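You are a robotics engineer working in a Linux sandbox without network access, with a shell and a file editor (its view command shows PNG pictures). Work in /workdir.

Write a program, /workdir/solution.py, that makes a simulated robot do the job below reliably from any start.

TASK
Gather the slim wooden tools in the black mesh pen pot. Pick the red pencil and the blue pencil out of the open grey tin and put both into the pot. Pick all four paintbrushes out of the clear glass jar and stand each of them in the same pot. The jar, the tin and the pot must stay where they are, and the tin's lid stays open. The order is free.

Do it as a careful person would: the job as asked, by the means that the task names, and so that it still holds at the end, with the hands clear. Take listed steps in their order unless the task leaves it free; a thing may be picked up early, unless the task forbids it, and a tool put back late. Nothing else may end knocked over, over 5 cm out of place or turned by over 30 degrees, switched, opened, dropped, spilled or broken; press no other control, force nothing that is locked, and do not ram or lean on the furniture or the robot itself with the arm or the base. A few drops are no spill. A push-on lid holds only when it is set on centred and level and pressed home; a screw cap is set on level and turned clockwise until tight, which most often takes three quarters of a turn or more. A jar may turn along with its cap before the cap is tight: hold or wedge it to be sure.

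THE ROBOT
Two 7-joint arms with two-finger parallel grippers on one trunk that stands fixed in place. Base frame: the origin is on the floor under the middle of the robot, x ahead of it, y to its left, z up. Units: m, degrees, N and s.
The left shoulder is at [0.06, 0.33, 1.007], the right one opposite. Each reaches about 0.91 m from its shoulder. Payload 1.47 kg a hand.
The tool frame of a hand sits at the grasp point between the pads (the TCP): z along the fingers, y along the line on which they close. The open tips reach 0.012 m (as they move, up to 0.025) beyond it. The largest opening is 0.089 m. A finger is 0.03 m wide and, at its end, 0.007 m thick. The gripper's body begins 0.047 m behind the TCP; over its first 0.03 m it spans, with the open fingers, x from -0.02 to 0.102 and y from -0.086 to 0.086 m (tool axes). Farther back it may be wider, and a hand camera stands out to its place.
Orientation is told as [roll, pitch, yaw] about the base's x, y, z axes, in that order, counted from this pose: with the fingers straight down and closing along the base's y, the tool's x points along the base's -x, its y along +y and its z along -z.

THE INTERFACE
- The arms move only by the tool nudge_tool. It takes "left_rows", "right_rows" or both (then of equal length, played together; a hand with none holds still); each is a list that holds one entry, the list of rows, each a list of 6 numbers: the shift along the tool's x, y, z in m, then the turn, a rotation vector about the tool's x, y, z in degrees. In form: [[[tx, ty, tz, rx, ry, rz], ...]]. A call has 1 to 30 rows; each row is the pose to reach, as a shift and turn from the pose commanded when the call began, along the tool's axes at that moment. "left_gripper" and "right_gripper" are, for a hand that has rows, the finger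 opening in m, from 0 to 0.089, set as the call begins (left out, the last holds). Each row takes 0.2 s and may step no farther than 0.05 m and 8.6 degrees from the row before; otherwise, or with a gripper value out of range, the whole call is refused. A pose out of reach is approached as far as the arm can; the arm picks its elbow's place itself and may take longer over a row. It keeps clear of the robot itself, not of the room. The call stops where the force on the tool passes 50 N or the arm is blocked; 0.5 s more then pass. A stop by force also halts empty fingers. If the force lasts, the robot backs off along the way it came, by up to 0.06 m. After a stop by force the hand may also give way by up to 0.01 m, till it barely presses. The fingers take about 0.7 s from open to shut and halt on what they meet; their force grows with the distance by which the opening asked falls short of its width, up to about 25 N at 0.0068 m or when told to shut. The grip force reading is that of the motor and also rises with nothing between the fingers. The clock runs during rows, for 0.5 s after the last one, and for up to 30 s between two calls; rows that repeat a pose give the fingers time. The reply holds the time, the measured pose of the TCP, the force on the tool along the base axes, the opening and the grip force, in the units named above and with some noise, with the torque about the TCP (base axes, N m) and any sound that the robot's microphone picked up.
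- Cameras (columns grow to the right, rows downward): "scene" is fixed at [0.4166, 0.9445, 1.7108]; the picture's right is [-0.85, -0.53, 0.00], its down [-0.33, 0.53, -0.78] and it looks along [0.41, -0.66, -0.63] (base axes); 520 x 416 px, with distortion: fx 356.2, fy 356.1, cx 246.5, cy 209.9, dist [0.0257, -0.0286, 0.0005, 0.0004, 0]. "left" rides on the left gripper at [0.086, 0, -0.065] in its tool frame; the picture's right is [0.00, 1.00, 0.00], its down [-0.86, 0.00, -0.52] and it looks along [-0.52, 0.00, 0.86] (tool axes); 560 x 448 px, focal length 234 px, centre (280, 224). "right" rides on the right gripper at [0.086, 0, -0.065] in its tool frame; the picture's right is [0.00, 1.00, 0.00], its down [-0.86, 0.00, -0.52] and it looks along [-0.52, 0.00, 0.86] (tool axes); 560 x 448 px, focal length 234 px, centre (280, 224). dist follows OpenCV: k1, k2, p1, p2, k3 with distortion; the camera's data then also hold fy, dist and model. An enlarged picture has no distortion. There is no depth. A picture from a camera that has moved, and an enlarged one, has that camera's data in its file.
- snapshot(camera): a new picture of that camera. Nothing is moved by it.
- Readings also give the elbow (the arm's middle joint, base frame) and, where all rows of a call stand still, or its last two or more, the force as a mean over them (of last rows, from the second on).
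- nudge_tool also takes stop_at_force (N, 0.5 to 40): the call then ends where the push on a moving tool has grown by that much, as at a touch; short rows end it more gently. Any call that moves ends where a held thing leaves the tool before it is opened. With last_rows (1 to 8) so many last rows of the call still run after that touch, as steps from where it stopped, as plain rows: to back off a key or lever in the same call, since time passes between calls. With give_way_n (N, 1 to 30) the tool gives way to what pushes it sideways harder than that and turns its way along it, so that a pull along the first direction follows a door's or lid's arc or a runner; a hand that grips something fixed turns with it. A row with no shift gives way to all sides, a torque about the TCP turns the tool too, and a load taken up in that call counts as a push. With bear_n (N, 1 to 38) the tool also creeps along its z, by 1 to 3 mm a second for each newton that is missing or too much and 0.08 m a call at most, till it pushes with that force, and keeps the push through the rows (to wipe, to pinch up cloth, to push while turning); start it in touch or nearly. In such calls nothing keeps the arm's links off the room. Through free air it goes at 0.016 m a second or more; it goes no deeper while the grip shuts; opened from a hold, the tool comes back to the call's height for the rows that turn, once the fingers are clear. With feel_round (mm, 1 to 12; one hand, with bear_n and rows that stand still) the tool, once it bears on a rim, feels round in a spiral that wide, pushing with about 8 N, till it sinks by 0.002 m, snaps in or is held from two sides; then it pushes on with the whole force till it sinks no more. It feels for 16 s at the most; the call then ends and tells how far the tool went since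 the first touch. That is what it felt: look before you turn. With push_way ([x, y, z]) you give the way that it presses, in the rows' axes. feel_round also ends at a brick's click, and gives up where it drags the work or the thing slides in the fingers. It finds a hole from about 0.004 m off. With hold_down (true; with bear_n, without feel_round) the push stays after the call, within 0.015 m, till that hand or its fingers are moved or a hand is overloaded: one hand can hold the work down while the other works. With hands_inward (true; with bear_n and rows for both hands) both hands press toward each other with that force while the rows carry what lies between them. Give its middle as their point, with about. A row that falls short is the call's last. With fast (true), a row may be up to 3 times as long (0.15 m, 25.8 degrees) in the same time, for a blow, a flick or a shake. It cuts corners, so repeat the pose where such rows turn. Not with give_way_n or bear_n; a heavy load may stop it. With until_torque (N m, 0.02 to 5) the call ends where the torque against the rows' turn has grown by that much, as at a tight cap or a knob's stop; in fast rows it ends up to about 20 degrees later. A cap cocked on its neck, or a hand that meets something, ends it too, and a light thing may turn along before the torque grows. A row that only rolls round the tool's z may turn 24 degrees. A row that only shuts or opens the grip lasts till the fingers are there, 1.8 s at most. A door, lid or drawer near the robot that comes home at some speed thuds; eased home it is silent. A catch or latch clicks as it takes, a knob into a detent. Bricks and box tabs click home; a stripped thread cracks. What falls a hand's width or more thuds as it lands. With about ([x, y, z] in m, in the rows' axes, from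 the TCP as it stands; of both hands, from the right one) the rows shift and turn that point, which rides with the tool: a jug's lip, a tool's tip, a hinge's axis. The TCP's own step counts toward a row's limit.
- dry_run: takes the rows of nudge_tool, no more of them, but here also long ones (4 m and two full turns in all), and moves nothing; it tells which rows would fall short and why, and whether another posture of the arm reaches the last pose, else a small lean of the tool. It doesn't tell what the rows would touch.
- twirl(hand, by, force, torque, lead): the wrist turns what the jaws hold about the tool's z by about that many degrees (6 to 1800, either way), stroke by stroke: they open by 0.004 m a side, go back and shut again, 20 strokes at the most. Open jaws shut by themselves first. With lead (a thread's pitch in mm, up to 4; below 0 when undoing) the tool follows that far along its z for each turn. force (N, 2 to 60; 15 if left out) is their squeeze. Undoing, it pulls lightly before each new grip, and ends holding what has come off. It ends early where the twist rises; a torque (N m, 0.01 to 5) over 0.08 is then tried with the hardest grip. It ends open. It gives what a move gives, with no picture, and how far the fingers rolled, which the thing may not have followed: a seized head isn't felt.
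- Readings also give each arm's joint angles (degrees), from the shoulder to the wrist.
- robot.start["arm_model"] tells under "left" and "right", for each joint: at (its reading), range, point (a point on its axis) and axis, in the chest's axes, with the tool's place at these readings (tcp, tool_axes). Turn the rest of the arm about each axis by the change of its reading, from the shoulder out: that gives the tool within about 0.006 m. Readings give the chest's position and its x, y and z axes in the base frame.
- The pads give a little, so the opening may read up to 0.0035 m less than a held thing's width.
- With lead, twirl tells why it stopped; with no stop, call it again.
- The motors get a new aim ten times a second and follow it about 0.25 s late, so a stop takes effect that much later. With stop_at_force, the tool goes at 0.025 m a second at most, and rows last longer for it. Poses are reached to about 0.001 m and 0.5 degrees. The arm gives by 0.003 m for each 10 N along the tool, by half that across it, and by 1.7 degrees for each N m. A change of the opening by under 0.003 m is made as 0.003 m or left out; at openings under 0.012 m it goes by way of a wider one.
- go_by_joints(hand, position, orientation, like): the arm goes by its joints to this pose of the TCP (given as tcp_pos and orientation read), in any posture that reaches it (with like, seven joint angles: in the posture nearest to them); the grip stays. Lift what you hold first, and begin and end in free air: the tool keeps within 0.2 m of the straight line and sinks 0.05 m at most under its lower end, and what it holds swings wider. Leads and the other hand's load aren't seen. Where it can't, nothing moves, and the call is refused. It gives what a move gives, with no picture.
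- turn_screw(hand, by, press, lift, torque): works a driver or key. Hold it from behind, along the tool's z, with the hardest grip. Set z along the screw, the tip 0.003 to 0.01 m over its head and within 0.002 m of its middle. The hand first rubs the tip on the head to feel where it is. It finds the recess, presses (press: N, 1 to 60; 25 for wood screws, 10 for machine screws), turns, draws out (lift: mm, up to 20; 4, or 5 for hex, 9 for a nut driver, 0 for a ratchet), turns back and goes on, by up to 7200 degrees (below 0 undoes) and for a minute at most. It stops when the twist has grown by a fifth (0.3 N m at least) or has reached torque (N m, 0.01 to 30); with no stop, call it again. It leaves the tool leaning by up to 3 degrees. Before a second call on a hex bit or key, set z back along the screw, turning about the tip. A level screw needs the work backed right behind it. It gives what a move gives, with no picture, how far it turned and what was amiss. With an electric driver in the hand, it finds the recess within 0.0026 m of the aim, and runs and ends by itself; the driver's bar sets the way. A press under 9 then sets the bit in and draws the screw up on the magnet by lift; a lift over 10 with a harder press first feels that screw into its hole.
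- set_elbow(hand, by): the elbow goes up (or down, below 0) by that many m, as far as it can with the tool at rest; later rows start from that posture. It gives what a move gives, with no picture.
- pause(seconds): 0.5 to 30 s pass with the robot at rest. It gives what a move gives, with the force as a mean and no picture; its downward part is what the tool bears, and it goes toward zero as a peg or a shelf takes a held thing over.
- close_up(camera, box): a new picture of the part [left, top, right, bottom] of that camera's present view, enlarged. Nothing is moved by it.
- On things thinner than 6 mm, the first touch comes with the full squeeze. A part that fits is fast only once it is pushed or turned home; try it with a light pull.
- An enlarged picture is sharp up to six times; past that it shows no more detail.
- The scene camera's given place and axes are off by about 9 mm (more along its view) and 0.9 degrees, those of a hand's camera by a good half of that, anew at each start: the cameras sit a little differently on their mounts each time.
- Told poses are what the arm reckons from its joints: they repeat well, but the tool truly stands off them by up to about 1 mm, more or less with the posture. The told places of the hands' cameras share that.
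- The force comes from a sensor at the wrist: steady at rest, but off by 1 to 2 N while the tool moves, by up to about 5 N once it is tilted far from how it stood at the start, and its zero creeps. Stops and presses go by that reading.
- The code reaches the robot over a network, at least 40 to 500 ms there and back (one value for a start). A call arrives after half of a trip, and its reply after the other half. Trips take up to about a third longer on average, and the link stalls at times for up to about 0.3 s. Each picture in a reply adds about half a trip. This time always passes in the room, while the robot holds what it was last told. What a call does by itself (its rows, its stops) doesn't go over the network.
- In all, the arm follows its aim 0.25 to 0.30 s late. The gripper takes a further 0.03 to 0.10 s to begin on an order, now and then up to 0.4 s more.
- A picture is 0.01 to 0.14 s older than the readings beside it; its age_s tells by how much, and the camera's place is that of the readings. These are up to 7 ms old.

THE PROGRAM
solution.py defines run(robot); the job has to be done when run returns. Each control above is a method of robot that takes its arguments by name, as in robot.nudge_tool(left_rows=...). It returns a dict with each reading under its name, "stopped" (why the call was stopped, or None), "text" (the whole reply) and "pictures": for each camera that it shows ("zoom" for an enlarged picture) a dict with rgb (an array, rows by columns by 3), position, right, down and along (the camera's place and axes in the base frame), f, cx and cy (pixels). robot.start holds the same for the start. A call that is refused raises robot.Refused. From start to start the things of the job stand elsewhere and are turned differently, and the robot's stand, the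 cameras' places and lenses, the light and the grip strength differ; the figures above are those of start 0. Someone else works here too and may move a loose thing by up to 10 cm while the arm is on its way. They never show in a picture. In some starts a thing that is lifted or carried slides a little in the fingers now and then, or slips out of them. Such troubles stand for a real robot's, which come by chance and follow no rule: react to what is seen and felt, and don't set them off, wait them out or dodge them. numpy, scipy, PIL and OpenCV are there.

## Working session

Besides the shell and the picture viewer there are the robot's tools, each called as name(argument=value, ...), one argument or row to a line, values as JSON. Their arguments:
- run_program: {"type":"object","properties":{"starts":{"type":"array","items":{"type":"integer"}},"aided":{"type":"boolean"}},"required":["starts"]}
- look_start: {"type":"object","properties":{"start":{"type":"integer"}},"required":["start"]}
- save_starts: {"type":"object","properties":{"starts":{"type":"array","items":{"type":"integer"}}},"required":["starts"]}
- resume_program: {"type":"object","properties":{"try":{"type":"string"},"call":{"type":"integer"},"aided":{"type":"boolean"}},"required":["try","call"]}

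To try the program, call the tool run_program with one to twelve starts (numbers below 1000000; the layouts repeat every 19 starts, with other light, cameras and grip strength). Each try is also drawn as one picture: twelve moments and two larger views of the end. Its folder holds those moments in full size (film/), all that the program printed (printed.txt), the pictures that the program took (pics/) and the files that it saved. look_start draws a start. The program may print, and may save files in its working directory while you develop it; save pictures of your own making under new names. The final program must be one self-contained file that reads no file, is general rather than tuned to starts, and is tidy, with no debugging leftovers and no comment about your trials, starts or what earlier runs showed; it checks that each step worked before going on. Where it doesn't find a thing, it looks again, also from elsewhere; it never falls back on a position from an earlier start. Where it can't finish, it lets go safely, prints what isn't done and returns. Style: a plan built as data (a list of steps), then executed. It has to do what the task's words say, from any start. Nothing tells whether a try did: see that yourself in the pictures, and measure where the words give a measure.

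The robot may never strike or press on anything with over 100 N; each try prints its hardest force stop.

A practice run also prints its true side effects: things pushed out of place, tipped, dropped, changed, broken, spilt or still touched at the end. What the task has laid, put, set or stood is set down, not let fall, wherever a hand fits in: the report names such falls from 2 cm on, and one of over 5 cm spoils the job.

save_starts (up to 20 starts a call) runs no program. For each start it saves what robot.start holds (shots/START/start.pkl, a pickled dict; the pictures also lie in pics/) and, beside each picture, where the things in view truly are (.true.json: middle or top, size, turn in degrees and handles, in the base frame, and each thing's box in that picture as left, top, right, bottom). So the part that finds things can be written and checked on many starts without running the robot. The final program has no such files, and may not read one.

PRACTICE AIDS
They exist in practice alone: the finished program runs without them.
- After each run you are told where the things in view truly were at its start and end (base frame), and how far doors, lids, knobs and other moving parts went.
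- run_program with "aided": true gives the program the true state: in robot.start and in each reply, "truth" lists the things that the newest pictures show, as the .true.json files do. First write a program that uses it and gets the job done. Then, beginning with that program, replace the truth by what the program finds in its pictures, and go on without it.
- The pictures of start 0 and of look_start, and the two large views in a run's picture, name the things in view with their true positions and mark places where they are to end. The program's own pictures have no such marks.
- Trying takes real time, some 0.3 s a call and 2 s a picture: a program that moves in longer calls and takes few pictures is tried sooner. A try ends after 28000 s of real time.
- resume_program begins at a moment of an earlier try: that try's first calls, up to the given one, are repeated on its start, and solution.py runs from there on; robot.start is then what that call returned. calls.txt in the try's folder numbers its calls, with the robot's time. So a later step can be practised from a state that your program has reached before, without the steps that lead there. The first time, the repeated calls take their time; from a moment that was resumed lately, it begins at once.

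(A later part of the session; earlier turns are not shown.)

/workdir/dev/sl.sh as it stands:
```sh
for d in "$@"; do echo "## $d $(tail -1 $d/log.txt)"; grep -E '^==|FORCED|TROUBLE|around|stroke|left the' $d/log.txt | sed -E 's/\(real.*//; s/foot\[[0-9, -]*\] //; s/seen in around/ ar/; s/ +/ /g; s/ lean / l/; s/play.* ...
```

run_program(
  starts=[46,47,48,49,50,51,52,53,54,55],
  aided=true,
)

```text
start 46: the program ran to its end; ended at 3602 s after 1623 calls; force stops 0; side effects: pencil was dropped, not set down; picture: runs/023_start46/film.png
truly, at the start (base frame, m): art brush middle [0.581, -0.23, 0.926], turned -72.0 degrees; pen pot top [0.699, 0.101, 0.804], turned -95.0 degrees; display stand middle [1.203, 0.605, 0.935], turned -90.0 degrees; art brush middle [0.592, -0.224, 0.926], turned -40.0 degrees; art brush middle [0.597, -0.207, 0.926], turned 7.0 degrees; art brush middle [0.59, -0.197, 0.924], turned 4.0 degrees; pencil middle [0.572, 0.27, 0.806], turned -90.0 degrees; pencil middle [0.538, 0.27, 0.806], turned -90.0 degrees; cash tin lid middle [0.656, 0.27, 0.924], turned to 105.0 degrees (shut 0.0, open 105.0); cash tin middle [0.572, 0.27, 0.829], turned -90.0 degrees
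truly, at the end (base frame, m): art brush middle [0.728, 0.113, 0.899], turned 3.0 degrees; pen pot top [0.699, 0.101, 0.804], turned -95.0 degrees; display stand middle [1.203, 0.605, 0.935], turned -90.0 degrees; art brush middle [0.726, 0.084, 0.897], turned -14.0 degrees; art brush middle [0.73, 0.105, 0.897], turned -2.0 degrees; art brush middle [0.728, 0.097, 0.897], turned -7.0 degrees; pencil middle [0.881, 0.192, 0.804], turned 25.0 degrees; pencil middle [0.909, 0.249, 0.804], turned 41.0 degrees; cash tin lid middle [0.656, 0.27, 0.924], turned to 105.0 degrees (shut 0.0, open 105.0); brush jar middle [0.575, -0.21, 0.875], turned -90.0 degrees; cash tin middle [0.572, 0.27, 0.829], turned -90.0 degrees
truly, parts that move: cash tin lid turns from 0 (shut) to 105 (open) degrees: 105 at the start, 105 to 105 on the way, 105 at the end; tag topper punch lever turns from 0 (shut) to 11 (open) degrees: -0 at the start, -0 to -0 on the way, -0 at the end
Not done: put pencil 1 of 2 into the pot: there is no room to take the blue pencil
Not done: put pencil 2 of 2 into the pot: there is no room to take the blue pencil

start 47: the program ran to its end; ended at 1130 s after 531 calls; force stops 0; side effects: none; picture: runs/023_start47/film.png
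truly, at the start (base frame, m): art brush middle [0.681, -0.23, 0.926], turned -72.0 degrees; pen pot top [0.575, -0.178, 0.804], turned -170.0 degrees; display stand middle [1.334, 0.611, 0.935], turned -94.0 degrees; art brush middle [0.692, -0.224, 0.926], turned -40.0 degrees; art brush middle [0.697, -0.207, 0.926], turned 7.0 degrees; art brush middle [0.69, -0.197, 0.924], turned 4.0 degrees; pencil middle [0.672, 0.27, 0.806], turned -90.0 degrees; pencil middle [0.638, 0.27, 0.806], turned -90.0 degrees
truly, at the end (base frame, m): art brush middle [0.601, -0.163, 0.9], turned -4.0 degrees; pen pot top [0.571, -0.178, 0.804], turned -169.0 degrees; display stand middle [1.334, 0.611, 0.935], turned -94.0 degrees; art brush middle [0.601, -0.187, 0.897], turned -6.0 degrees; art brush middle [0.602, -0.179, 0.9], turned -4.0 degrees; art brush middle [0.598, -0.196, 0.899], turned -9.0 degrees; pencil middle [0.574, -0.154, 0.88], turned 35.0 degrees; pencil middle [0.589, -0.17, 0.877], turned -4.0 degrees
truly, parts that move: cash tin lid turns from 0 (shut) to 105 (open) degrees: 105 at the start, 105 to 105 on the way, 105 at the end; tag topper punch lever turns from 0 (shut) to 11 (open) degrees: -0 at the start, -0 to -0 on the way, -0 at the end

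start 48: the program ran to its end; ended at 1983 s after 878 calls; force stops 0; side effects: none; picture: runs/023_start48/film.png
truly, at the start (base frame, m): art brush middle [0.631, -0.23, 0.926], turned -72.0 degrees; pen pot top [0.747, 0.133, 0.804], turned 175.0 degrees; display stand middle [1.251, 0.586, 0.935], turned -109.0 degrees; art brush middle [0.642, -0.224, 0.926], turned -40.0 degrees; art brush middle [0.647, -0.207, 0.926], turned 7.0 degrees; art brush middle [0.64, -0.197, 0.924], turned 4.0 degrees; pencil middle [0.622, 0.27, 0.806], turned -90.0 degrees; pencil middle [0.588, 0.27, 0.806], turned -90.0 degrees; cash tin lid middle [0.706, 0.27, 0.924], turned to 105.0 degrees (shut 0.0, open 105.0)
truly, at the end (base frame, m): art brush middle [0.771, 0.15, 0.898], turned 26.0 degrees; pen pot top [0.747, 0.133, 0.804], turned 175.0 degrees; display stand middle [1.251, 0.586, 0.935], turned -109.0 degrees; art brush middle [0.78, 0.129, 0.899], turned 20.0 degrees; art brush middle [0.767, 0.159, 0.898], turned 28.0 degrees; art brush middle [0.776, 0.138, 0.898], turned 20.0 degrees; pencil middle [0.762, 0.139, 0.875], turned 23.0 degrees; pencil middle [0.919, 0.115, 0.806], turned -20.0 degrees; cash tin lid middle [0.706, 0.27, 0.924], turned to 105.0 degrees (shut 0.0, open 105.0); brush jar middle [0.625, -0.21, 0.875], turned -90.0 degrees; cash tin middle [0.622, 0.27, 0.829], turned -90.0 degrees
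truly, parts that move: cash tin lid turns from 0 (shut) to 105 (open) degrees: 105 at the start, 105 to 105 on the way, 105 at the end; tag topper punch lever turns from 0 (shut) to 11 (open) degrees: -0 at the start, -0 to -0 on the way, -0 at the end
Not done: put pencil 2 of 2 into the pot: there is no room to take the red pencil

start 49: the program ran to its end; ended at 1426 s after 600 calls; force stops 0; side effects: none; picture: runs/023_start49/film.png
truly, at the start (base frame, m): art brush middle [0.581, -0.23, 0.926], turned -72.0 degrees; pen pot top [0.547, 0.039, 0.804], turned -68.0 degrees; display stand middle [1.169, 0.624, 0.935], turned 92.0 degrees; art brush middle [0.592, -0.224, 0.926], turned -40.0 degrees; art brush middle [0.597, -0.207, 0.926], turned 7.0 degrees; art brush middle [0.59, -0.197, 0.924], turned 4.0 degrees; pencil middle [0.572, 0.27, 0.806], turned -90.0 degrees; pencil middle [0.538, 0.27, 0.806], turned -90.0 degrees; pen pot middle [0.547, 0.039, 0.849], turned -68.0 degrees; cash tin lid middle [0.656, 0.27, 0.924], turned to 105.0 degrees (shut 0.0, open 105.0); cash tin middle [0.572, 0.27, 0.829], turned -90.0 degrees
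truly, at the end (base frame, m): art brush middle [0.562, 0.058, 0.897], turned 34.0 degrees; pen pot top [0.536, 0.041, 0.804], turned -70.0 degrees; display stand middle [1.169, 0.624, 0.935], turned 92.0 degrees; art brush middle [0.565, 0.05, 0.898], turned 28.0 degrees; art brush middle [0.542, 0.075, 0.9], turned 48.0 degrees; art brush middle [0.567, 0.043, 0.899], turned 24.0 degrees; pencil middle [0.543, 0.063, 0.88], turned 31.0 degrees; pencil middle [0.546, 0.055, 0.876], turned 37.0 degrees; cash tin lid middle [0.657, 0.27, 0.924], turned to 105.0 degrees (shut 0.0, open 105.0); brush jar middle [0.575, -0.21, 0.875], turned -90.0 degrees; cash tin middle [0.573, 0.269, 0.829], turned -90.0 degrees
truly, parts that move: cash tin lid turns from 0 (shut) to 105 (open) degrees: 105 at the start, 105 to 105 on the way, 105 at the end; tag topper punch lever turns from 0 (shut) to 11 (open) degrees: -0 at the start, -0 to -0 on the way, -0 at the end

start 50: the program ran to its end; ended at 1312 s after 533 calls; force stops 0; side effects: jar of brushes art brush1 was dropped, not set down; picture: runs/023_start50/film.png
truly, at the start (base frame, m): art brush middle [0.631, -0.23, 0.926], turned -72.0 degrees; pen pot top [0.696, -0.087, 0.804], turned 100.0 degrees; display stand middle [1.253, 0.605, 0.935], turned -90.0 degrees; art brush middle [0.642, -0.224, 0.926], turned -40.0 degrees; art brush middle [0.647, -0.207, 0.926], turned 7.0 degrees; art brush middle [0.64, -0.197, 0.924], turned 4.0 degrees; pencil middle [0.622, 0.27, 0.806], turned -90.0 degrees; pencil middle [0.588, 0.27, 0.806], turned -90.0 degrees; cash tin lid middle [0.706, 0.27, 0.924], turned to 105.0 degrees (shut 0.0, open 105.0)
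truly, at the end (base frame, m): art brush middle [0.87, -0.154, 0.804], turned -51.0 degrees; pen pot top [0.696, -0.087, 0.804], turned 100.0 degrees; display stand middle [1.253, 0.605, 0.935], turned -90.0 degrees; art brush middle [0.723, -0.072, 0.899], turned 6.0 degrees; art brush middle [0.725, -0.103, 0.901], turned -2.0 degrees; pencil middle [0.712, -0.089, 0.876], turned 6.0 degrees; pencil middle [0.712, -0.082, 0.876], turned 6.0 degrees; cash tin lid middle [0.706, 0.27, 0.924], turned to 105.0 degrees (shut 0.0, open 105.0); brush jar middle [0.625, -0.21, 0.875], turned -90.0 degrees; cash tin middle [0.622, 0.27, 0.829], turned -90.0 degrees
truly, parts that move: cash tin lid turns from 0 (shut) to 105 (open) degrees: 105 at the start, 105 to 105 on the way, 105 at the end; tag topper punch lever turns from 0 (shut) to 11 (open) degrees: -0 at the start, -0 to -0 on the way, -0 at the end

start 51: the program ran to its end; ended at 1077 s after 438 calls; force stops 0; side effects: none; picture: runs/023_start51/film.png
truly, at the start (base frame, m): art brush middle [0.631, -0.28, 0.926], turned -72.0 degrees; pen pot top [0.547, -0.095, 0.804], turned -77.0 degrees; display stand middle [1.253, 0.555, 0.935], turned -90.0 degrees; art brush middle [0.642, -0.274, 0.926], turned -40.0 degrees; art brush middle [0.647, -0.257, 0.926], turned 7.0 degrees; art brush middle [0.64, -0.247, 0.924], turned 4.0 degrees; pencil middle [0.622, 0.22, 0.806], turned -90.0 degrees; pencil middle [0.588, 0.22, 0.806], turned -90.0 degrees; pen pot middle [0.547, -0.095, 0.849], turned -77.0 degrees; cash tin lid middle [0.706, 0.22, 0.924], turned to 105.0 degrees (shut 0.0, open 105.0); brush jar middle [0.625, -0.26, 0.875], turned -90.0 degrees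; cash tin middle [0.622, 0.22, 0.829], turned -90.0 degrees
truly, at the end (base frame, m): art brush middle [0.577, -0.104, 0.899], turned 8.0 degrees; pen pot top [0.547, -0.095, 0.804], turned -76.0 degrees; display stand middle [1.253, 0.555, 0.935], turned -90.0 degrees; art brush middle [0.574, -0.08, 0.899], turned 2.0 degrees; art brush middle [0.575, -0.112, 0.903], turned 5.0 degrees; art brush middle [0.56, -0.066, 0.898], turned 44.0 degrees; pencil middle [0.563, -0.088, 0.876], turned 3.0 degrees; pencil middle [0.565, -0.095, 0.878], turned 4.0 degrees; brush jar middle [0.625, -0.26, 0.875], turned -90.0 degrees; cash tin lid middle [0.707, 0.22, 0.924], turned to 105.0 degrees (shut 0.0, open 105.0)
truly, parts that move: cash tin lid turns from 0 (shut) to 105 (open) degrees: 105 at the start, 105 to 105 on the way, 105 at the end; tag topper punch lever turns from 0 (shut) to 11 (open) degrees: -0 at the start, -0 to -0 on the way, -0 at the end

start 52: the program ran to its end; ended at 1177 s after 463 calls; force stops 0; side effects: none; picture: runs/023_start52/film.png
truly, at the start (base frame, m): art brush middle [0.681, -0.18, 0.926], turned -72.0 degrees; pen pot top [0.741, 0.126, 0.804], turned 138.0 degrees; display stand middle [1.309, 0.63, 0.935], turned -86.0 degrees; art brush middle [0.692, -0.174, 0.926], turned -40.0 degrees; art brush middle [0.697, -0.157, 0.926], turned 7.0 degrees; art brush middle [0.69, -0.147, 0.924], turned 4.0 degrees; pencil middle [0.672, 0.32, 0.806], turned -90.0 degrees; pencil middle [0.638, 0.32, 0.806], turned -90.0 degrees; brush jar middle [0.675, -0.16, 0.875], turned -90.0 degrees
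truly, at the end (base frame, m): art brush middle [0.77, 0.134, 0.897], turned 6.0 degrees; pen pot top [0.741, 0.126, 0.804], turned 139.0 degrees; display stand middle [1.309, 0.63, 0.935], turned -86.0 degrees; art brush middle [0.729, 0.097, 0.898], turned -87.0 degrees; art brush middle [0.77, 0.111, 0.901], turned 4.0 degrees; art brush middle [0.772, 0.142, 0.908], turned -12.0 degrees; pencil middle [0.758, 0.117, 0.877], turned 6.0 degrees; pencil middle [0.757, 0.125, 0.876], turned 5.0 degrees; cash tin lid middle [0.758, 0.32, 0.924], turned to 105.0 degrees (shut 0.0, open 105.0)
truly, parts that move: cash tin lid turns from 0 (shut) to 105 (open) degrees: 105 at the start, 105 to 105 on the way, 105 at the end; tag topper punch lever turns from 0 (shut) to 11 (open) degrees: -0 at the start, -0 to -0 on the way, -0 at the end

start 53: the program ran to its end; ended at 2113 s after 1025 calls; force stops 0; side effects: none; picture: runs/023_start53/film.png
truly, at the start (base frame, m): art brush middle [0.631, -0.23, 0.926], turned -72.0 degrees; pen pot top [0.628, 0.108, 0.804], turned 155.0 degrees; display stand middle [1.253, 0.605, 0.935], turned -90.0 degrees; art brush middle [0.642, -0.224, 0.926], turned -40.0 degrees; art brush middle [0.647, -0.207, 0.926], turned 7.0 degrees; art brush middle [0.64, -0.197, 0.924], turned 4.0 degrees; pencil middle [0.622, 0.27, 0.806], turned -90.0 degrees; pen pot middle [0.628, 0.108, 0.849], turned 155.0 degrees; cash tin lid middle [0.706, 0.27, 0.924], turned to 105.0 degrees (shut 0.0, open 105.0); cash tin middle [0.622, 0.27, 0.829], turned -90.0 degrees
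truly, at the end (base frame, m): art brush middle [0.657, 0.117, 0.897], turned 21.0 degrees; pen pot top [0.628, 0.108, 0.804], turned 155.0 degrees; display stand middle [1.253, 0.605, 0.935], turned -90.0 degrees; art brush middle [0.658, 0.109, 0.898], turned 16.0 degrees; art brush middle [0.659, 0.095, 0.9], turned 12.0 degrees; art brush middle [0.65, 0.129, 0.898], turned 28.0 degrees; pencil middle [0.823, 0.317, 0.804], turned 66.0 degrees; pencil middle [0.641, 0.118, 0.876], turned 24.0 degrees; cash tin lid middle [0.706, 0.27, 0.924], turned to 105.0 degrees (shut 0.0, open 105.0); brush jar middle [0.625, -0.21, 0.875], turned -90.0 degrees; cash tin middle [0.622, 0.27, 0.829], turned -90.0 degrees
truly, parts that move: cash tin lid turns from 0 (shut) to 105 (open) degrees: 105 at the start, 105 to 105 on the way, 105 at the end; tag topper punch lever turns from 0 (shut) to 11 (open) degrees: -0 at the start, -0 to -0 on the way, -0 at the end
Not done: put pencil 2 of 2 into the pot: there is no room to take the blue pencil

start 54: the program ran to its end; ended at 1007 s after 417 calls; force stops 0; side effects: none; picture: runs/023_start54/film.png
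truly, at the start (base frame, m): art brush middle [0.581, -0.18, 0.926], turned -72.0 degrees; pen pot top [0.524, -0.017, 0.804], turned -73.0 degrees; display stand middle [1.167, 0.635, 0.935], turned 89.0 degrees; art brush middle [0.592, -0.174, 0.926], turned -40.0 degrees; art brush middle [0.597, -0.157, 0.926], turned 7.0 degrees; art brush middle [0.59, -0.147, 0.924], turned 4.0 degrees; pencil middle [0.572, 0.32, 0.806], turned -90.0 degrees; pencil middle [0.538, 0.32, 0.806], turned -90.0 degrees; brush jar middle [0.575, -0.16, 0.875], turned -90.0 degrees; pen pot middle [0.524, -0.017, 0.849], turned -73.0 degrees; cash tin lid middle [0.656, 0.32, 0.924], turned to 105.0 degrees (shut 0.0, open 105.0)
truly, at the end (base frame, m): art brush middle [0.55, -0.033, 0.899], turned -13.0 degrees; display stand middle [1.167, 0.635, 0.935], turned 89.0 degrees; art brush middle [0.554, -0.027, 0.897], turned -5.0 degrees; art brush middle [0.553, -0.004, 0.9], turned -3.0 degrees; art brush middle [0.547, -0.04, 0.9], turned -18.0 degrees; pencil middle [0.541, -0.01, 0.877], turned -6.0 degrees; pencil middle [0.54, -0.018, 0.876], turned -5.0 degrees; cash tin lid middle [0.656, 0.32, 0.924], turned to 105.0 degrees (shut 0.0, open 105.0); cash tin middle [0.572, 0.32, 0.829], turned -90.0 degrees
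truly, parts that move: cash tin lid turns from 0 (shut) to 105 (open) degrees: 105 at the start, 105 to 105 on the way, 105 at the end; tag topper punch lever turns from 0 (shut) to 11 (open) degrees: -0 at the start, -0 to -0 on the way, -0 at the end

start 55: the program ran to its end; ended at 1974 s after 908 calls; force stops 0; side effects: jar of brushes art brush3 is still touched; picture: runs/023_start55/film.png
truly, at the start (base frame, m): art brush middle [0.581, -0.23, 0.926], turned -72.0 degrees; pen pot top [0.612, -0.044, 0.804], turned -100.0 degrees; display stand middle [1.203, 0.605, 0.935], turned -90.0 degrees; art brush middle [0.592, -0.224, 0.926], turned -40.0 degrees; art brush middle [0.597, -0.207, 0.926], turned 7.0 degrees; art brush middle [0.59, -0.197, 0.924], turned 4.0 degrees; pencil middle [0.572, 0.27, 0.806], turned -90.0 degrees; pencil middle [0.538, 0.27, 0.806], turned -90.0 degrees; brush jar middle [0.575, -0.21, 0.875], turned -90.0 degrees; pen pot middle [0.612, -0.044, 0.849], turned -100.0 degrees; cash tin lid middle [0.656, 0.27, 0.924], turned to 105.0 degrees (shut 0.0, open 105.0); cash tin middle [0.572, 0.27, 0.829], turned -90.0 degrees
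truly, at the end (base frame, m): art brush middle [0.642, -0.033, 0.897], turned 9.0 degrees; pen pot top [0.614, -0.044, 0.804], turned -100.0 degrees; display stand middle [1.203, 0.605, 0.935], turned -90.0 degrees; art brush middle [0.644, -0.049, 0.898], turned 7.0 degrees; art brush middle [0.569, -0.052, 1.008], turned 57.0 degrees; art brush middle [0.589, -0.206, 0.92], turned -6.0 degrees; pencil middle [0.63, -0.045, 0.876], turned 11.0 degrees; pencil middle [0.766, -0.061, 0.804], turned -18.0 degrees; pen pot middle [0.614, -0.044, 0.849], turned -100.0 degrees; brush jar middle [0.575, -0.21, 0.875], turned -90.0 degrees; cash tin lid middle [0.656, 0.27, 0.924], turned to 105.0 degrees (shut 0.0, open 105.0); cash tin middle [0.572, 0.27, 0.829], turned -90.0 degrees; holder strip middle [0.851, 0.075, 0.809], its own corners [[0.759, 0.176, 0.802], [0.899, -0.051, 0.813], [0.942, -0.024, 0.813], [0.802, 0.203, 0.802]], 100% lying open; tag topper punch middle [0.909, -0.018, 0.812], turned -59.0 degrees; tag topper punch lever middle [0.924, -0.044, 0.836], turned to -0.0 degrees (shut 0.0, open 11.0)
truly, parts that move: cash tin lid turns from 0 (shut) to 105 (open) degrees: 105 at the start, 105 to 105 on the way, 105 at the end; tag topper punch lever turns from 0 (shut) to 11 (open) degrees: -0 at the start, -0 to -0 on the way, -0 at the end
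Not done: put pencil 2 of 2 into the pot: there is no room to take the red pencil
Not done: stand paintbrush 3 of 4 in the pot: the right hand was stopped on its way
Not done: stand paintbrush 4 of 4 in the pot: the right hand was stopped on its way
Not done: take the hands away: the right hand was stopped on its way
```

```bash
cd /workdir; W=900 bash dev/sl.sh runs/023_start{46,48,50,53,55} | cut -c1-900
```

```text
## runs/023_start46 end real 5234 s

 |== find the pot, the jar and the tin 
 |== put pencil 1 of 2 into the pot  |FORCED SLIP blue pencil 0.95 mid[777, 142, 1011] l29 to 26 | TROUBLE the blue pencil slipped out | ar blue pencil 0.86 mid[883, 192, 805] l91 to 25 | ar blue pencil 0.94 mid[882, 191, 804] l91 to 25 |FORCED SLIP red pencil 0.91 mid[539, 269, 925] l90 to -90 | TROUBLE the left hand was stopped on its way | ar blue pencil 0.95 mid[882, 192, 805] l91 to 25 | ar blue pencil 0.99 mid[881, 191, 805] l91 to 25 | REAL SLIP | TROUBLE the left hand was stopped on its way | ar blue pencil 0.86 mid[882, 192, 804] l91 to 25 | ar blue pencil 0.97 mid[882, 191, 804] l91 to 25 |FORCED SLIP red pencil 1.00 mid[782, 131, 1093] l30 to 41 | TROUBLE the left hand was stopped on its way | ar blue pencil 0.91 mid[882, 192, 804] l91 to 25 | ar blue pencil 0.99 mid[882, 193, 804] l91 to 25 | ar red pencil 0.92 mid[911, 251, 803] l91 to 41 | ar red pencil 0.99 mid[910, 250, 8
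 |== put pencil 2 of 2 into the pot  | ar blue pencil 0.91 mid[882, 192, 804] l91 to 25 | ar blue pencil 0.99 mid[882, 193, 804] l91 to 25 | ar red pencil 0.93 mid[909, 249, 803] l91 to 41 | ar red pencil 0.97 mid[909, 249, 803] l92 to 41 | TROUBLE there is no room to take the blue pencil | ar blue pencil 0.92 mid[882, 193, 804] l91 to 25 | ar blue pencil 0.99 mid[882, 193, 804] l91 to 25 | ar red pencil 0.97 mid[910, 250, 803] l91 to 41 | ar red pencil 0.99 mid[909, 250, 803] l91 to 41 | TROUBLE there is no room to take the blue pencil | ar blue pencil 0.85 mid[881, 192, 804] l91 to 25 | ar blue pencil 0.95 mid[881, 192, 804] l91 to 25 | ar red pencil 0.93 mid[909, 249, 804] l91 to 41 | ar red pencil 0.95 mid[909, 249, 802] l90 to 41 | TROUBLE there is no room to take the blue pencil | ar blue pencil 0.91 mid[882, 193, 804] l91 to 25 | ar blue pencil 0.99 mid[882, 193, 804] l91 to 25 | 
 |== stand paintbrush 1 of 4 in the pot 
 |== stand paintbrush 2 of 4 in the pot 
 |== stand paintbrush 3 of 4 in the pot  |FORCED SLIP red brush 1.11 mid[583, -236, 1000] l5 to -70 | TROUBLE the right hand was stopped on its way
 |== stand paintbrush 4 of 4 in the pot 
 |== take the hands away 

## runs/023_start48 end real 2898 s

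 |== find the pot, the jar and the tin 
 |== put pencil 1 of 2 into the pot  | REAL SLIP | TROUBLE the left hand was stopped on its way |FORCED SLIP red pencil 0.90 mid[661, 282, 1019] l95 to -51 | TROUBLE the left hand was stopped on its way | ar red pencil 0.96 mid[641, 231, 834] l65 to -94 | ar red pencil 0.99 mid[641, 232, 832] l64 to -94 |FORCED SLIP red pencil 0.99 mid[642, 232, 881] l64 to -94 | TROUBLE the left hand was stopped on its way | ar red pencil 0.98 mid[641, 244, 832] l68 to -93 | ar red pencil 0.99 mid[641, 245, 832] l68 to -93 |FORCED SLIP red pencil 0.98 mid[821, 118, 1017] l25 to -7 | TROUBLE the red pencil slipped out | ar red pencil 0.99 mid[921, 115, 805] l92 to -20 | ar red pencil 0.98 mid[920, 115, 805] l91 to -19 |FORCED SLIP blue pencil 1.00 mid[806, 138, 972] l25 to 16 | TROUBLE the blue pencil slipped out | ar red pencil 0.88 mid[921, 115, 805] l92 to -20 | ar red pencil 0.93 mid[921, 115, 804] l
 |== put pencil 2 of 2 into the pot  | ar red pencil 0.89 mid[921, 114, 805] l92 to -20 | ar red pencil 0.93 mid[921, 114, 805] l91 to -20 | TROUBLE there is no room to take the red pencil | ar red pencil 0.95 mid[921, 114, 805] l92 to -20 | ar red pencil 0.98 mid[921, 114, 805] l91 to -19 | TROUBLE there is no room to take the red pencil | ar red pencil 0.88 mid[921, 114, 805] l92 to -20 | ar red pencil 0.93 mid[921, 115, 804] l92 to -20 | TROUBLE there is no room to take the red pencil | ar red pencil 0.88 mid[920, 115, 805] l92 to -20 | ar red pencil 0.93 mid[920, 114, 805] l91 to -20 | TROUBLE there is no room to take the red pencil | ar red pencil 0.95 mid[921, 114, 805] l92 to -20 | ar red pencil 0.98 mid[920, 114, 804] l91 to -19 | TROUBLE there is no room to take the red pencil | ar red pencil 0.86 mid[921, 114, 805] l92 to -20 | ar red pencil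 0.93 mid[921, 115, 804] l91 to -20 |
 |== stand paintbrush 1 of 4 in the pot 
 |== stand paintbrush 2 of 4 in the pot 
 |== stand paintbrush 3 of 4 in the pot 
 |== stand paintbrush 4 of 4 in the pot 
 |== take the hands away 

## runs/023_start50 end real 1963 s

 |== find the pot, the jar and the tin 
 |== put pencil 1 of 2 into the pot  |FORCED SLIP blue pencil 0.95 mid[687, 112, 1051] l57 to -23 | TROUBLE the left hand was stopped on its way | ar blue pencil 0.85 mid[841, 111, 806] l87 to -3 | ar blue pencil 0.93 mid[841, 111, 806] l87 to -3 |FORCED SLIP red pencil 0.89 mid[589, 270, 832] l90 to -90 | TROUBLE the left hand was stopped on its way | ar blue pencil 0.95 mid[841, 111, 806] l88 to -3 | ar blue pencil 0.99 mid[841, 111, 807] l87 to -3
 |== put pencil 2 of 2 into the pot  | ar blue pencil 0.92 mid[840, 111, 806] l88 to -3 | ar blue pencil 0.96 mid[841, 111, 806] l88 to -3 |FORCED SLIP blue pencil 0.96 mid[639, -18, 986] l90 to -64 | TROUBLE the left hand was stopped on its way | ar blue pencil 0.85 mid[655, 12, 803] l91 to -39 | ar blue pencil 0.94 mid[655, 11, 804] l90 to -40
 |== stand paintbrush 1 of 4 in the pot  |FORCED SLIP red brush 1.11 mid[761, -39, 1076] l45 to -71 | TROUBLE the right hand was stopped on its way | ar red pencil 0.81 mid[849, -130, 801] l90 to 130 | ar red brush 1.15 mid[870, -155, 802] l89 to -50
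 |== stand paintbrush 2 of 4 in the pot  | ar red pencil 0.92 mid[857, -139, 802] l88 to -50 | ar red brush 1.11 mid[870, -155, 802] l89 to -50
 |== stand paintbrush 3 of 4 in the pot  | ar red pencil 0.92 mid[857, -139, 803] l89 to -50 | ar red brush 1.11 mid[871, -156, 802] l89 to -50
 |== stand paintbrush 4 of 4 in the pot  | ar red pencil 0.93 mid[857, -139, 802] l89 to -50 | ar red brush 1.12 mid[870, -155, 803] l90 to -50 | TROUBLE there is no room to take the red brush | ar red pencil 0.94 mid[857, -139, 802] l89 to -50 | ar red brush 1.14 mid[870, -154, 801] l89 to -50 | TROUBLE there is no room to take the red brush
 |== take the hands away 

## runs/023_start53 end real 3101 s

 |== find the pot, the jar and the tin 
 |== put pencil 1 of 2 into the pot  |FORCED SLIP blue pencil 0.93 mid[729, 217, 1027] l90 to 136 | TROUBLE the left hand was stopped on its way | ar blue pencil 0.84 mid[794, 266, 859] l100 to 64 | ar blue pencil 1.00 mid[824, 317, 804] l91 to 66
 |== put pencil 2 of 2 into the pot  | ar blue pencil 0.97 mid[824, 317, 804] l91 to 65 | ar blue pencil 0.96 mid[824, 318, 801] l92 to 65 | TROUBLE there is no room to take the blue pencil | ar blue pencil 0.98 mid[824, 317, 804] l90 to 66 | ar blue pencil 0.99 mid[824, 317, 804] l91 to 65 | TROUBLE there is no room to take the blue pencil | ar blue pencil 0.98 mid[823, 317, 805] l91 to 66 | ar blue pencil 0.99 mid[823, 318, 806] l91 to 66 | TROUBLE there is no room to take the blue pencil | ar blue pencil 0.98 mid[824, 316, 803] l92 to 65 | ar blue pencil 0.96 mid[823, 317, 804] l91 to 66 | TROUBLE there is no room to take the blue pencil | ar blue pencil 0.98 mid[824, 317, 803] l91 to 66 | ar blue pencil 0.99 mid[824, 318, 805] l91 to 66 | TROUBLE there is no room to take the blue pencil | ar blue pencil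 0.98 mid[823, 316, 805] l91 to 66 | ar blue pencil 0.99 mid[823, 317, 805] l92 to
 |== stand paintbrush 1 of 4 in the pot 
 |== stand paintbrush 2 of 4 in the pot 
 |== stand paintbrush 3 of 4 in the pot  |FORCED SLIP blue brush 0.98 mid[659, -210, 1082] l4 to -14 | TROUBLE the right hand was stopped on its way | ar blue pencil 0.88 mid[806, -194, 805] l89 to 5 | ar blue brush 1.15 mid[826, -192, 804] l89 to 6 |FORCED SLIP red brush 1.21 mid[647, -198, 965] l11 to 7 | TROUBLE the left hand was stopped on its way | REAL SLIP | TROUBLE the left hand was stopped on its way | ar blue pencil 0.87 mid[800, -191, 805] l88 to 1 | ar blue brush 1.14 mid[825, -191, 805] l89 to 2 | ar red pencil 0.99 mid[755, -238, 805] l88 to 10 | ar red brush 1.17 mid[773, -235, 805] l89 to 10 | TROUBLE the pot or the held tool has moved x2 | TROUBLE the red brush did not go down into the pot | ar blue pencil 0.88 mid[803, -191, 804] l88 to 2 | ar blue brush 1.15 mid[826, -190, 805] l89 to 2 | ar red pencil 0.89 mid[574, -72, 806] l89 to 91 | ar red brush 1.15 mid[575, -50,
 |== stand paintbrush 4 of 4 in the pot  | ar blue pencil 0.89 mid[799, -191, 805] l89 to 2 | ar blue brush 1.14 mid[826, -191, 805] l89 to 2 | TROUBLE there is no room to take the blue brush | ar blue pencil 0.88 mid[576, -80, 805] l89 to 91 | ar blue brush 1.12 mid[575, -52, 805] l89 to 91
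 |== take the hands away 

## runs/023_start55 end real 3145 s

 |== find the pot, the jar and the tin 
 |== put pencil 1 of 2 into the pot  |FORCED SLIP blue pencil 0.99 mid[630, -45, 881] l29 to 11 | TROUBLE the blue pencil slipped out
 |== put pencil 2 of 2 into the pot  |FORCED SLIP red pencil 1.00 mid[684, -49, 1006] l25 to 9 | TROUBLE the red pencil slipped out | ar red pencil 0.98 mid[771, -63, 801] l90 to -17 | ar red pencil 0.99 mid[769, -62, 801] l90 to -17 |FORCED SLIP red pencil 0.99 mid[769, -63, 895] l90 to -18 | TROUBLE the right hand was stopped on its way | ar red pencil 0.94 mid[769, -61, 802] l90 to -17 | ar red pencil 0.92 mid[769, -61, 802] l90 to -17 | TROUBLE there is no room to take the red pencil | ar red pencil 0.95 mid[769, -61, 801] l90 to -17 | ar red pencil 0.97 mid[769, -61, 801] l90 to -17 | TROUBLE there is no room to take the red pencil | ar red pencil 0.94 mid[770, -61, 801] l90 to -18 | ar red pencil 0.97 mid[769, -61, 801] l90 to -17 | TROUBLE there is no room to take the red pencil | ar red pencil 0.95 mid[769, -61, 802] l90 to -17 | ar red pencil 0.98 mid[769, -61, 801] l90 to -18 |
 |== stand paintbrush 1 of 4 in the pot 
 |== stand paintbrush 2 of 4 in the pot 
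 |== stand paintbrush 3 of 4 in the pot  | TROUBLE the right hand was stopped on its way x16
 |== stand paintbrush 4 of 4 in the pot  | TROUBLE the right hand was stopped on its way x16
 |== take the hands away  | TROUBLE the right hand was stopped on its way
```

```bash
cd /workdir; for f in runs/*/log.txt; do grep -B4 -E 'left the tool' $f | grep -E 'play|grasp|placing|load|FORCED' | cut -c1-150 | sed "s|^|$(dirname $f | cut -c6-) |" | tail -n 12; done | cut -c1-175 | head -80
```

```text
006_start5     play l t=107.4 [621, 222, 831] miss 3.7 0.3 gap 0.0189 F [-0.3, 0.5, 0.8] [17, 27, -3, 106, -16, 46, -63] stopped in row 10 (left hand): the force
006_start5     play l t=108.4 [620, 222, 832] miss 0.4 0.1 gap 0.0189 F [-0.1, 0.1, -0.2] [17, 27, -3, 106, -16, 46, -63]  
006_start5     play l t=110.3 [620, 222, 832] miss 0.4 0.1 gap 0.0064 F [-0.3, 0.0, 0.3] [17, 27, -3, 106, -16, 46, -63]  
006_start5     play l t=112.0 [620, 221, 911] miss 1.2 0.2 gap 0.0 F [0.0, 0.2, -0.2] [17, 20, -2, 102, -15, 56, -66] stopped in row 7 (left hand): the held thin
007_start5     play l t=124.8 [708, -56, 1037] miss 0.7 0.1 gap 0.0077 F [0.0, 0.0, 0.0] [62, 37, -32, 80, -51, 36, 88]  
007_start5   load grip 130.0 slant 0.2 way 1 depth 5.5 | blue pencil 0.97 foot[664, -65, 914] mid[705, -57, 990] lean 28 to 11 | pot [631, -67, 801] 0.64 pic 22
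007_start5     play l t=130.3 [657, -67, 939] miss 9.3 0.1 gap 0.0 F [0.5, 0.2, -0.2] [70, 40, -36, 92, -60, 32, 106] stopped in row 13 (left hand): the held thi
012_start5     play l t=210.1 [592, 227, 828] miss 0.4 0.0 gap 0.0147 F [0.0, 0.2, 2.4] [29, 28, -21, 105, 13, 54, -88]  
012_start5     play l t=212.0 [592, 227, 827] miss 0.2 0.1 gap 0.0067 F [0.2, 0.1, 2.2] [29, 28, -21, 105, 13, 53, -88]  
012_start5     play l t=214.0 [591, 228, 907] miss 0.8 0.1 gap 0.0067 F [0.1, 0.0, -0.2] [30, 21, -22, 101, 9, 64, -86]  
012_start5   placing left c=3.7 at [648, -79, 933] head 15 down 24 q=[57, 38, -14, 89, -78, 49, 115] | grip 128.0 slant 0.0 way 1 depth 3.8 | red pencil 0.90 foo
012_start5     play l t=219.2 [676, 94, 1038] miss 2.1 0.4 gap 0.0 F [0.5, 0.0, 0.3] [66, 27, -42, 91, -34, 51, 34] stopped in row 20 (left hand): the held thing
014_start22     play r t=584.5 [687, -190, 993] miss 0.1 0.1 gap 0.0077 F [0.4, 0.3, 0.7] [21, 14, -3, 108, -54, 34, 74]  
014_start22     play r t=587.7 [720, -183, 1159] miss 0.9 0.1 gap 0.0077 F [0.5, 0.7, 0.4] [20, 16, 1, 82, -37, 54, 51]  
014_start22   placing right c=2.6 at [674, 62, 983] head 15 down 53 q=[39, 29, -6, 89, -19, 28, 35] | grip 168.0 slant 36.0 way 1 depth 5.7 | red brush 1.17 foot[
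014_start22     play r t=591.3 [732, 5, 1136] miss 69.3 9.4 gap 0.0 F [0.5, 0.2, 0.8] [25, 34, 10, 56, -27, 58, 34] stopped in row 11 (right hand): the held thing
019_start21   placing left c=3.1 at [682, 27, 928] head 19 down 29 q=[46, 31, -12, 98, -80, 42, 116] | grip 128.0 slant 0.0 way 1 depth 3.8 | blue pencil 0.91 foo
019_start21     play l t=158.5 [684, 218, 1030] miss 0.6 0.2 gap 0.0076 F [-0.2, 0.2, -0.2] [30, 16, -13, 96, -34, 51, 12]  
019_start21     play l t=161.4 [758, 53, 1072] miss 0.5 0.4 gap 0.0 F [-0.7, 0.2, 0.3] [48, 32, -25, 80, -52, 38, 84] stopped in row 11 (left hand): the held thin
019_start21     play l t=238.2 [591, 280, 832] miss 0.5 0.2 gap 0.0149 F [0.0, -0.1, -0.1] [19, 25, -15, 107, 8, 53, -90]  
019_start21     play l t=241.1 [591, 280, 828] miss 6.1 0.2 gap 0.0149 F [-0.6, 0.0, 0.9] [19, 25, -15, 107, 8, 53, -90] stopped in row 11 (left hand): the force 
019_start21     play l t=242.3 [591, 280, 828] miss 0.5 0.0 gap 0.0149 F [-0.4, -0.1, 0.6] [19, 25, -15, 107, 8, 53, -90]  
019_start21     play l t=244.2 [591, 279, 828] miss 1.0 0.3 gap 0.0069 F [0.1, 0.3, 1.5] [19, 25, -15, 108, 8, 52, -90]  
019_start21     play l t=246.2 [590, 280, 908] miss 0.6 0.3 gap 0.0 F [-0.1, -0.2, -0.4] [19, 18, -15, 103, 6, 63, -88] stopped in row 7 (left hand): the held thi
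019_start21     play l t=381.6 [620, 263, 827] miss 0.1 0.1 gap 0.0076 F [-0.1, -0.4, 1.9] [24, 29, -20, 104, 12, 49, -91]  
019_start21     play l t=383.8 [620, 264, 907] miss 0.5 0.1 gap 0.0076 F [-0.3, -0.2, -0.3] [24, 22, -20, 100, 9, 60, -89]  
019_start21   placing left c=2.3 at [688, 5, 938] head 26 down 25 q=[52, 38, -15, 88, -73, 52, 101] | grip 140.0 slant 0.0 way 1 depth 3.8 | red pencil 1.00 foot[
019_start21     play l t=386.5 [631, 260, 1018] miss 182.9 76.1 gap 0.0 F [0.0, -0.3, -0.3] [25, 20, -21, 85, 4, 76, -80] stopped in row 7 (left hand): the held t
022_start44   placing left c=3.3 at [564, -51, 930] head 11 down 29 q=[51, 22, -2, 110, -84, 50, 123] | grip 128.0 slant 0.0 way 1 depth 3.8 | blue pencil 0.99 fo
022_start44     play l t=151.6 [570, 176, 980] miss 145.5 80.6 gap 0.0 F [-0.1, -0.1, 0.0] [10, 12, 7, 101, -2, 68, -72] stopped in row 4 (left hand): the held th
022_start44     play r t=980.7 [801, -230, 834] miss 0.5 0.1 gap 0.0144 F [0.0, -0.3, 0.6] [14, 57, -13, 57, 13, 54, -6]  
022_start44     play r t=984.3 [803, -230, 828] miss 4.1 0.1 gap 0.0144 F [-0.2, -0.4, 1.4] [14, 58, -13, 56, 13, 54, -6] stopped in row 14 (right hand): the forc
022_start44     play r t=985.5 [802, -230, 828] miss 0.8 0.0 gap 0.0144 F [-0.9, -0.8, 2.6] [14, 58, -13, 56, 13, 54, -6]  
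022_start44     play r t=992.1 [802, -230, 828] miss 0.6 0.0 gap 0.0081 F [-0.3, 0.1, 2.8] [14, 58, -13, 56, 13, 54, -6]  
022_start44     play r t=993.8 [802, -231, 876] miss 1.5 0.1 gap 0.0 F [-0.2, -0.5, 0.7] [14, 56, -13, 53, 12, 60, -5] stopped in row 5 (right hand): the held thi
022_start44     play r t=1264.0 [688, -145, 831] miss 0.5 0.2 gap 0.0148 F [0.3, -0.5, 0.7] [22, 44, -7, 77, 6, 58, 17]  
022_start44     play r t=1267.1 [689, -145, 826] miss 4.6 0.2 gap 0.0148 F [0.5, -0.5, 1.0] [22, 44, -7, 77, 6, 58, 17] stopped in row 11 (right hand): the force 
022_start44     play r t=1268.3 [689, -145, 826] miss 0.5 0.0 gap 0.0148 F [0.4, -0.4, 0.9] [22, 44, -7, 77, 6, 58, 17]  
022_start44     play r t=1270.3 [689, -144, 825] miss 0.4 0.4 gap 0.0081 F [0.5, 0.5, 2.9] [22, 44, -8, 77, 5, 58, 17]  
022_start44     play r t=1272.1 [689, -144, 875] miss 0.4 0.4 gap 0.0 F [0.3, -0.4, 0.7] [22, 41, -8, 74, 5, 64, 18] stopped in row 5 (right hand): the held thing
022_start45     play l t=142.7 [572, 227, 828] miss 0.4 0.1 gap 0.0077 F [-0.2, 0.2, 0.1] [9, 20, 2, 115, -1, 45, -78]  
022_start45     play l t=144.8 [572, 226, 907] miss 0.6 0.0 gap 0.0077 F [0.0, 0.1, -0.1] [9, 13, 3, 110, -1, 56, -78]  
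022_start45   placing left c=3.1 at [648, -67, 931] head 11 down 29 q=[54, 34, -13, 93, -77, 42, 114] | grip 128.0 slant 0.0 way 1 depth 3.8 | blue pencil 0.95 fo
022_start45     play l t=147.3 [579, 224, 1018] miss 208.4 79.3 gap 0.0 F [0.2, -0.2, -0.3] [10, 9, 3, 98, -2, 72, -74] stopped in row 7 (left hand): the held thi
023_start46     play l t=326.7 [540, 211, 827] miss 0.5 0.4 gap 0.0065 F [0.1, 0.1, 0.0] [24, 18, -10, 118, 6, 48, -81]  
023_start46     play l t=328.6 [540, 211, 897] miss 0.3 0.2 gap 0.0065 F [0.2, 0.2, -0.2] [24, 12, -11, 114, 4, 58, -80]  
023_start46   placing left c=2.2 at [725, 90, 938] head 33 down 25 q=[46, 38, -17, 89, -72, 51, 100] | grip 140.0 slant 0.0 way 1 depth 3.8 | red pencil 1.00 foot
023_start46     play l t=331.5 [572, 214, 1014] miss 190.1 71.3 gap 0.0 F [-0.1, 0.1, -0.1] [24, 10, -11, 97, -2, 74, -67] stopped in row 8 (left hand): the held 
023_start48     play l t=144.6 [622, 228, 827] miss 0.2 0.1 gap 0.0077 F [0.3, 0.0, 2.1] [15, 28, -5, 103, 3, 49, -82]  
023_start48     play l t=146.7 [622, 228, 907] miss 0.1 0.1 gap 0.0072 F [0.0, 0.1, -0.2] [15, 22, -5, 98, 2, 60, -81]  
023_start48   placing left c=3.1 at [766, 120, 930] head 32 down 25 q=[44, 43, -22, 84, -70, 43, 106] | grip 128.0 slant 0.0 way 1 depth 3.8 | blue pencil 0.94 fo
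023_start48     play l t=150.2 [692, 238, 1040] miss 119.6 54.0 gap 0.0 F [0.1, 0.1, 0.2] [20, 27, -10, 72, -7, 74, -50] stopped in row 11 (left hand): the held t
023_start49     play l t=132.2 [573, 229, 832] miss 0.3 0.3 gap 0.0148 F [-0.7, 0.2, 0.0] [29, 21, -19, 115, 9, 46, -85]  
023_start49     play l t=135.1 [573, 229, 828] miss 5.8 0.0 gap 0.0148 F [-0.7, 0.1, 0.6] [29, 21, -19, 115, 10, 45, -85] stopped in row 11 (left hand): the force
023_start49     play l t=136.2 [573, 229, 828] miss 0.7 0.0 gap 0.0148 F [-0.7, -0.2, 2.1] [29, 21, -19, 115, 10, 45, -85]  
023_start49     play l t=138.1 [573, 229, 827] miss 0.3 0.0 gap 0.007 F [-0.2, 0.2, 2.1] [29, 21, -19, 115, 10, 45, -85]  
023_start49     play l t=140.1 [573, 229, 907] miss 0.4 0.1 gap 0.0 F [-0.1, -0.1, -0.1] [29, 14, -19, 110, 6, 56, -83] stopped in row 7 (left hand): the held thi
023_start49     play r t=950.8 [652, -18, 1134] miss 1.7 0.2 gap 0.007 F [0.0, 0.6, -0.2] [50, 12, -18, 93, -33, 41, -116]  
023_start49     play l t=953.2 [420, 450, 1171] miss 1.1 0.3 gap 0.0218 F [0.2, 0.5, 0.4] [-6, -19, -17, 103, 9, 93, -82]  
023_start49     play r t=958.3 [625, -50, 1003] miss 1.4 0.2 gap 0.007 F [0.1, 0.7, 0.9] [34, 28, -17, 77, 23, 73, -78]  
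023_start49     play r t=959.6 [625, -50, 941] miss 59.5 0.2 gap 0.0 F [0.3, 0.6, -0.3] [34, 29, -15, 84, 24, 64, -80] stopped in row 4 (right hand): the held thi
023_start51     play l t=252.3 [590, 177, 828] miss 0.4 0.1 gap 0.0148 F [-0.7, 0.2, 2.6] [21, 28, -6, 103, 5, 53, -77]  
023_start51     play l t=254.3 [590, 177, 828] miss 0.7 0.1 gap 0.0065 F [-0.2, 0.4, 1.3] [21, 28, -6, 103, 5, 53, -78]  
023_start51     play l t=256.5 [590, 178, 908] miss 0.6 0.2 gap 0.0065 F [-0.3, 0.3, 0.4] [21, 22, -6, 98, 4, 65, -76]  
023_start51   placing left c=3.3 at [563, -91, 929] head 7 down 29 q=[55, 26, -3, 105, -83, 48, 120] | grip 128.0 slant 0.0 way 1 depth 3.8 | red pencil 0.92 foot
023_start51     play l t=260.8 [646, 116, 1005] miss 95.3 36.2 gap 0.0 F [-1.6, 0.5, 0.9] [41, 22, -15, 90, -25, 61, -2] stopped in row 14 (left hand): the held t
023_start53   placing left c=0.3 at [674, 93, 971] head -19 down 65 q=[21, 20, 1, 99, -2, 36, 4] | grip 168.0 slant 36.0 way 1 depth 5.7 | red brush 1.21 foot[604
023_start53     play l t=1422.7 [702, -128, 1146] miss 87.3 6.5 gap 0.0 F [-0.3, 0.4, 0.3] [37, 47, 4, 34, -16, 61, 25] stopped in row 4 (left hand): the held thi
```

```bash
cd /workdir; awk '/== stand paintbrush 3/{p=1} p' runs/023_start55/log.txt | grep -v truth | cut -c1-220 | head -60
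```

```text
== stand paintbrush 3 of 4 in the pot (real 2734 s, pic 306)
    play r t=1778.6 [471, -328, 1097] miss 0.6 0.3 gap 0.0218 F [0.7, 0.7, 0.9] [30, -39, -37, 137, 16, 51, -4]  
    play r t=1779.8 [468, -349, 1104] miss 1.4 0.2 gap 0.0218 F [0.7, 0.7, 0.9] [26, -41, -38, 138, 21, 50, 4]  
    ELBOW 0.024
    play r t=1781.0 [468, -349, 1103] miss 0.6 0.2 gap 0.0218 F [0.9, 0.5, 1.0] [9, -34, -25, 137, 35, 56, -6]  
    play r t=1784.0 [402, -232, 1102] miss 0.5 0.2 gap 0.0218 F [0.7, 0.4, 1.1] [-11, -66, 27, 158, 30, 38, 65]  
    ELBOW 0.024
    play r t=1785.2 [402, -233, 1103] miss 0.4 0.3 gap 0.0218 F [0.6, 0.4, 0.9] [1, -62, 17, 159, 10, 34, 80]  
    play r t=1790.6 [401, -221, 1103] miss 0.6 0.1 gap 0.0218 F [0.5, 0.5, 0.8] [34, -59, -10, 158, -36, 39, -35]  
  vessel jar_score [576, -210, 799] 0.46 pic 310
  seen in jar red brush 0.92 foot[570, -200, 812] mid[592, -197, 922] lean 11 to 8
  seen in jar blue brush 0.86 foot[571, -200, 815] mid[591, -203, 926] lean 11 to -8
  grasp right c=5.4 at [600, -227, 997] head 80 down 12 q=[-16, 20, 2, 111, 77, 85, -120] | grip 180.0 slant 12.0 way 1 depth 1.7 | blue brush 0.86 foot[571, -200, 815] mid[591, -203, 926] lean 11 to -8 (real 2770)
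    play r t=1807.0 [578, -353, 1025] miss 0.4 0.4 gap 0.0218 F [0.7, 0.4, 1.1] [98, -44, -111, 106, 38, 73, -102]  
    ELBOW 0.051
    play r t=1808.5 [578, -353, 1026] miss 0.5 0.2 gap 0.0218 F [0.7, 0.5, 1.2] [124, -25, -149, 103, 60, 90, -114]  
  aim 0.94 side -3.1 along 0.0 pic 311
    play r t=1810.7 [591, -276, 1008] miss 0.6 0.1 gap 0.0147 F [0.8, 0.6, 1.2] [127, -24, -142, 110, 64, 80, -116]  
  aim 1.00 side -2.6 along 0.0 pic 312
    play r t=1814.1 [597, -227, 998] miss 0.3 0.1 gap 0.0147 F [1.1, 0.2, 1.1] [131, -24, -140, 112, 67, 74, -117]  
    play r t=1815.9 [597, -227, 998] miss 0.3 0.1 gap 0.0067 F [0.7, 0.3, 1.0] [131, -24, -140, 112, 67, 74, -117]  
    play r t=1820.2 [643, -233, 1243] miss 0.3 0.1 gap 0.0067 F [1.0, 0.6, 0.9] [134, -21, -139, 81, 64, 84, -84]  
  placing right c=3.4 at [656, -20, 977] head -19 down 37 q=[44, 24, -8, 99, -66, 43, 83] | grip 180.0 slant 12.0 way 1 depth 1.7 | blue brush 0.86 foot[591, -54, 806] mid[643, -36, 904] lean 29 to 19 (real 2813)
    play r t=1825.9 [690, -66, 1191] miss 0.4 0.3 gap 0.0067 F [0.9, 0.1, 1.0] [176, -40, -107, 58, -76, 90, 42]  
    play r t=1826.8 [688, -57, 1204] miss 113.6 12.6 gap 0.0067 F [0.1, 0.3, 1.3] [175, -50, -88, 58, -97, 99, 44]  
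  TROUBLE the right hand was stopped on its way
    play l t=1829.7 [511, 98, 1103] miss 0.5 0.1 gap 0.0 F [-0.1, 0.4, 1.0] [23, -21, 0, 134, 42, 29, 17]  
    play l t=1835.2 [500, 90, 1103] miss 0.5 0.3 gap 0.0 F [-0.3, 0.4, 1.4] [52, -25, -26, 136, 25, 26, -121]  
    play l t=1838.3 [440, -31, 1104] miss 0.6 0.3 gap 0.0 F [-0.6, 0.5, 2.4] [12, -19, 35, 127, -34, 35, -9]  
  vessel pot_score [616, -43, 799] 0.47 pic 316
  seen in pot red brush 1.09 foot[582, -42, 803] mid[645, -32, 895] lean 35 to 9
  seen in pot blue brush 0.81 foot[577, -38, 810] mid[644, -38, 900] lean 37 to -1
  seen in pot blue pencil 0.82 foot[584, -53, 796] mid[630, -44, 869] lean 32 to 11
  placing right c=3.9 at [646, -38, 985] head -21 down 28 q=[43, 21, -5, 105, -79, 49, 101] | grip 180.0 slant 12.0 way 1 depth 1.7 | blue brush 0.86 foot[606, -67, 806] mid[643, -54, 911] lean 20 to 20 (real 2860)
    play l t=1847.2 [419, 450, 1172] miss 2.1 0.4 gap 0.0 F [-0.1, 0.1, 0.9] [0, -20, -21, 103, 8, 92, -80]  
    ELBOW 0.053
    play r t=1848.2 [688, -57, 1204] miss 0.2 0.1 gap 0.0067 F [0.4, 0.5, 0.9] [175, -50, -88, 58, -97, 99, 44]  
    play r t=1849.3 [687, -54, 1202] miss 80.7 22.8 gap 0.0067 F [0.7, 0.5, 1.0] [176, -50, -88, 58, -97, 99, 44]  
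  TROUBLE the right hand was stopped on its way
    play l t=1852.8 [627, 132, 1102] miss 1.0 0.6 gap 0.0 F [0.7, 0.7, -0.3] [9, 18, -8, 84, 51, 81, -24]  
    play l t=1855.5 [499, 89, 1103] miss 0.9 0.2 gap 0.0 F [-0.2, 0.3, 1.5] [20, -24, 6, 137, 38, 24, 27]  
    play l t=1860.9 [490, 80, 1104] miss 0.2 0.2 gap 0.0 F [-0.3, 0.6, 1.4] [56, -27, -26, 139, 11, 21, -103]  
  vessel pot_score [617, -43, 799] 0.48 pic 320
  seen in pot red brush 1.03 foot[582, -42, 803] mid[646, -32, 895] lean 35 to 9
  seen in pot blue brush 0.80 foot[586, -40, 805] mid[650, -39, 898] lean 34 to 0
  seen in pot blue pencil 0.75 foot[583, -52, 804] mid[632, -45, 874] lean 35 to 8
  placing right c=4.3 at [643, -65, 985] head -31 down 34 q=[43, 21, -6, 101, -66, 55, 103] | grip 180.0 slant 12.0 way 1 depth 1.7 | blue brush 0.86 foot[593, -53, 806] mid[634, -66, 909] lean 23 to -18 (real 2910)
    play l t=1869.3 [421, 451, 1170] miss 1.3 0.3 gap 0.0 F [-0.3, 0.5, 1.1] [23, -24, -38, 103, 0, 92, -73]  
    ELBOW 0.054
    play r t=1870.2 [687, -53, 1202] miss 0.7 0.4 gap 0.0064 F [0.7, 0.4, 1.0] [176, -49, -88, 58, -97, 99, 45]  
    play r t=1871.3 [686, -50, 1199] miss 79.4 30.5 gap 0.0064 F [0.5, 0.4, 0.9] [176, -50, -89, 58, -97, 99, 45]  
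  TROUBLE the right hand was stopped on its way
    ELBOW 0.054
    play r t=1872.5 [686, -50, 1200] miss 0.1 0.0 gap 0.0064 F [0.6, 0.6, 1.2] [176, -50, -89, 58, -97, 99, 45]  
    play r t=1873.5 [684, -47, 1194] miss 291.7 95.1 gap 0.0064 F [0.5, 0.6, 1.0] [175, -50, -88, 60, -97, 99, 44]  
  TROUBLE the right hand was stopped on its way
    ELBOW 0.056
    play r t=1874.8 [684, -47, 1195] miss 0.4 0.1 gap 0.0064 F [0.5, 0.5, 1.2] [175, -48, -90, 60, -95, 98, 45]  
    play r t=1875.8 [680, -43, 1190] miss 286.3 93.7 gap 0.0064 F [0.8, 0.4, 1.1] [175, -49, -90, 61, -94, 98, 44]  
  TROUBLE the right hand was stopped on its way
```

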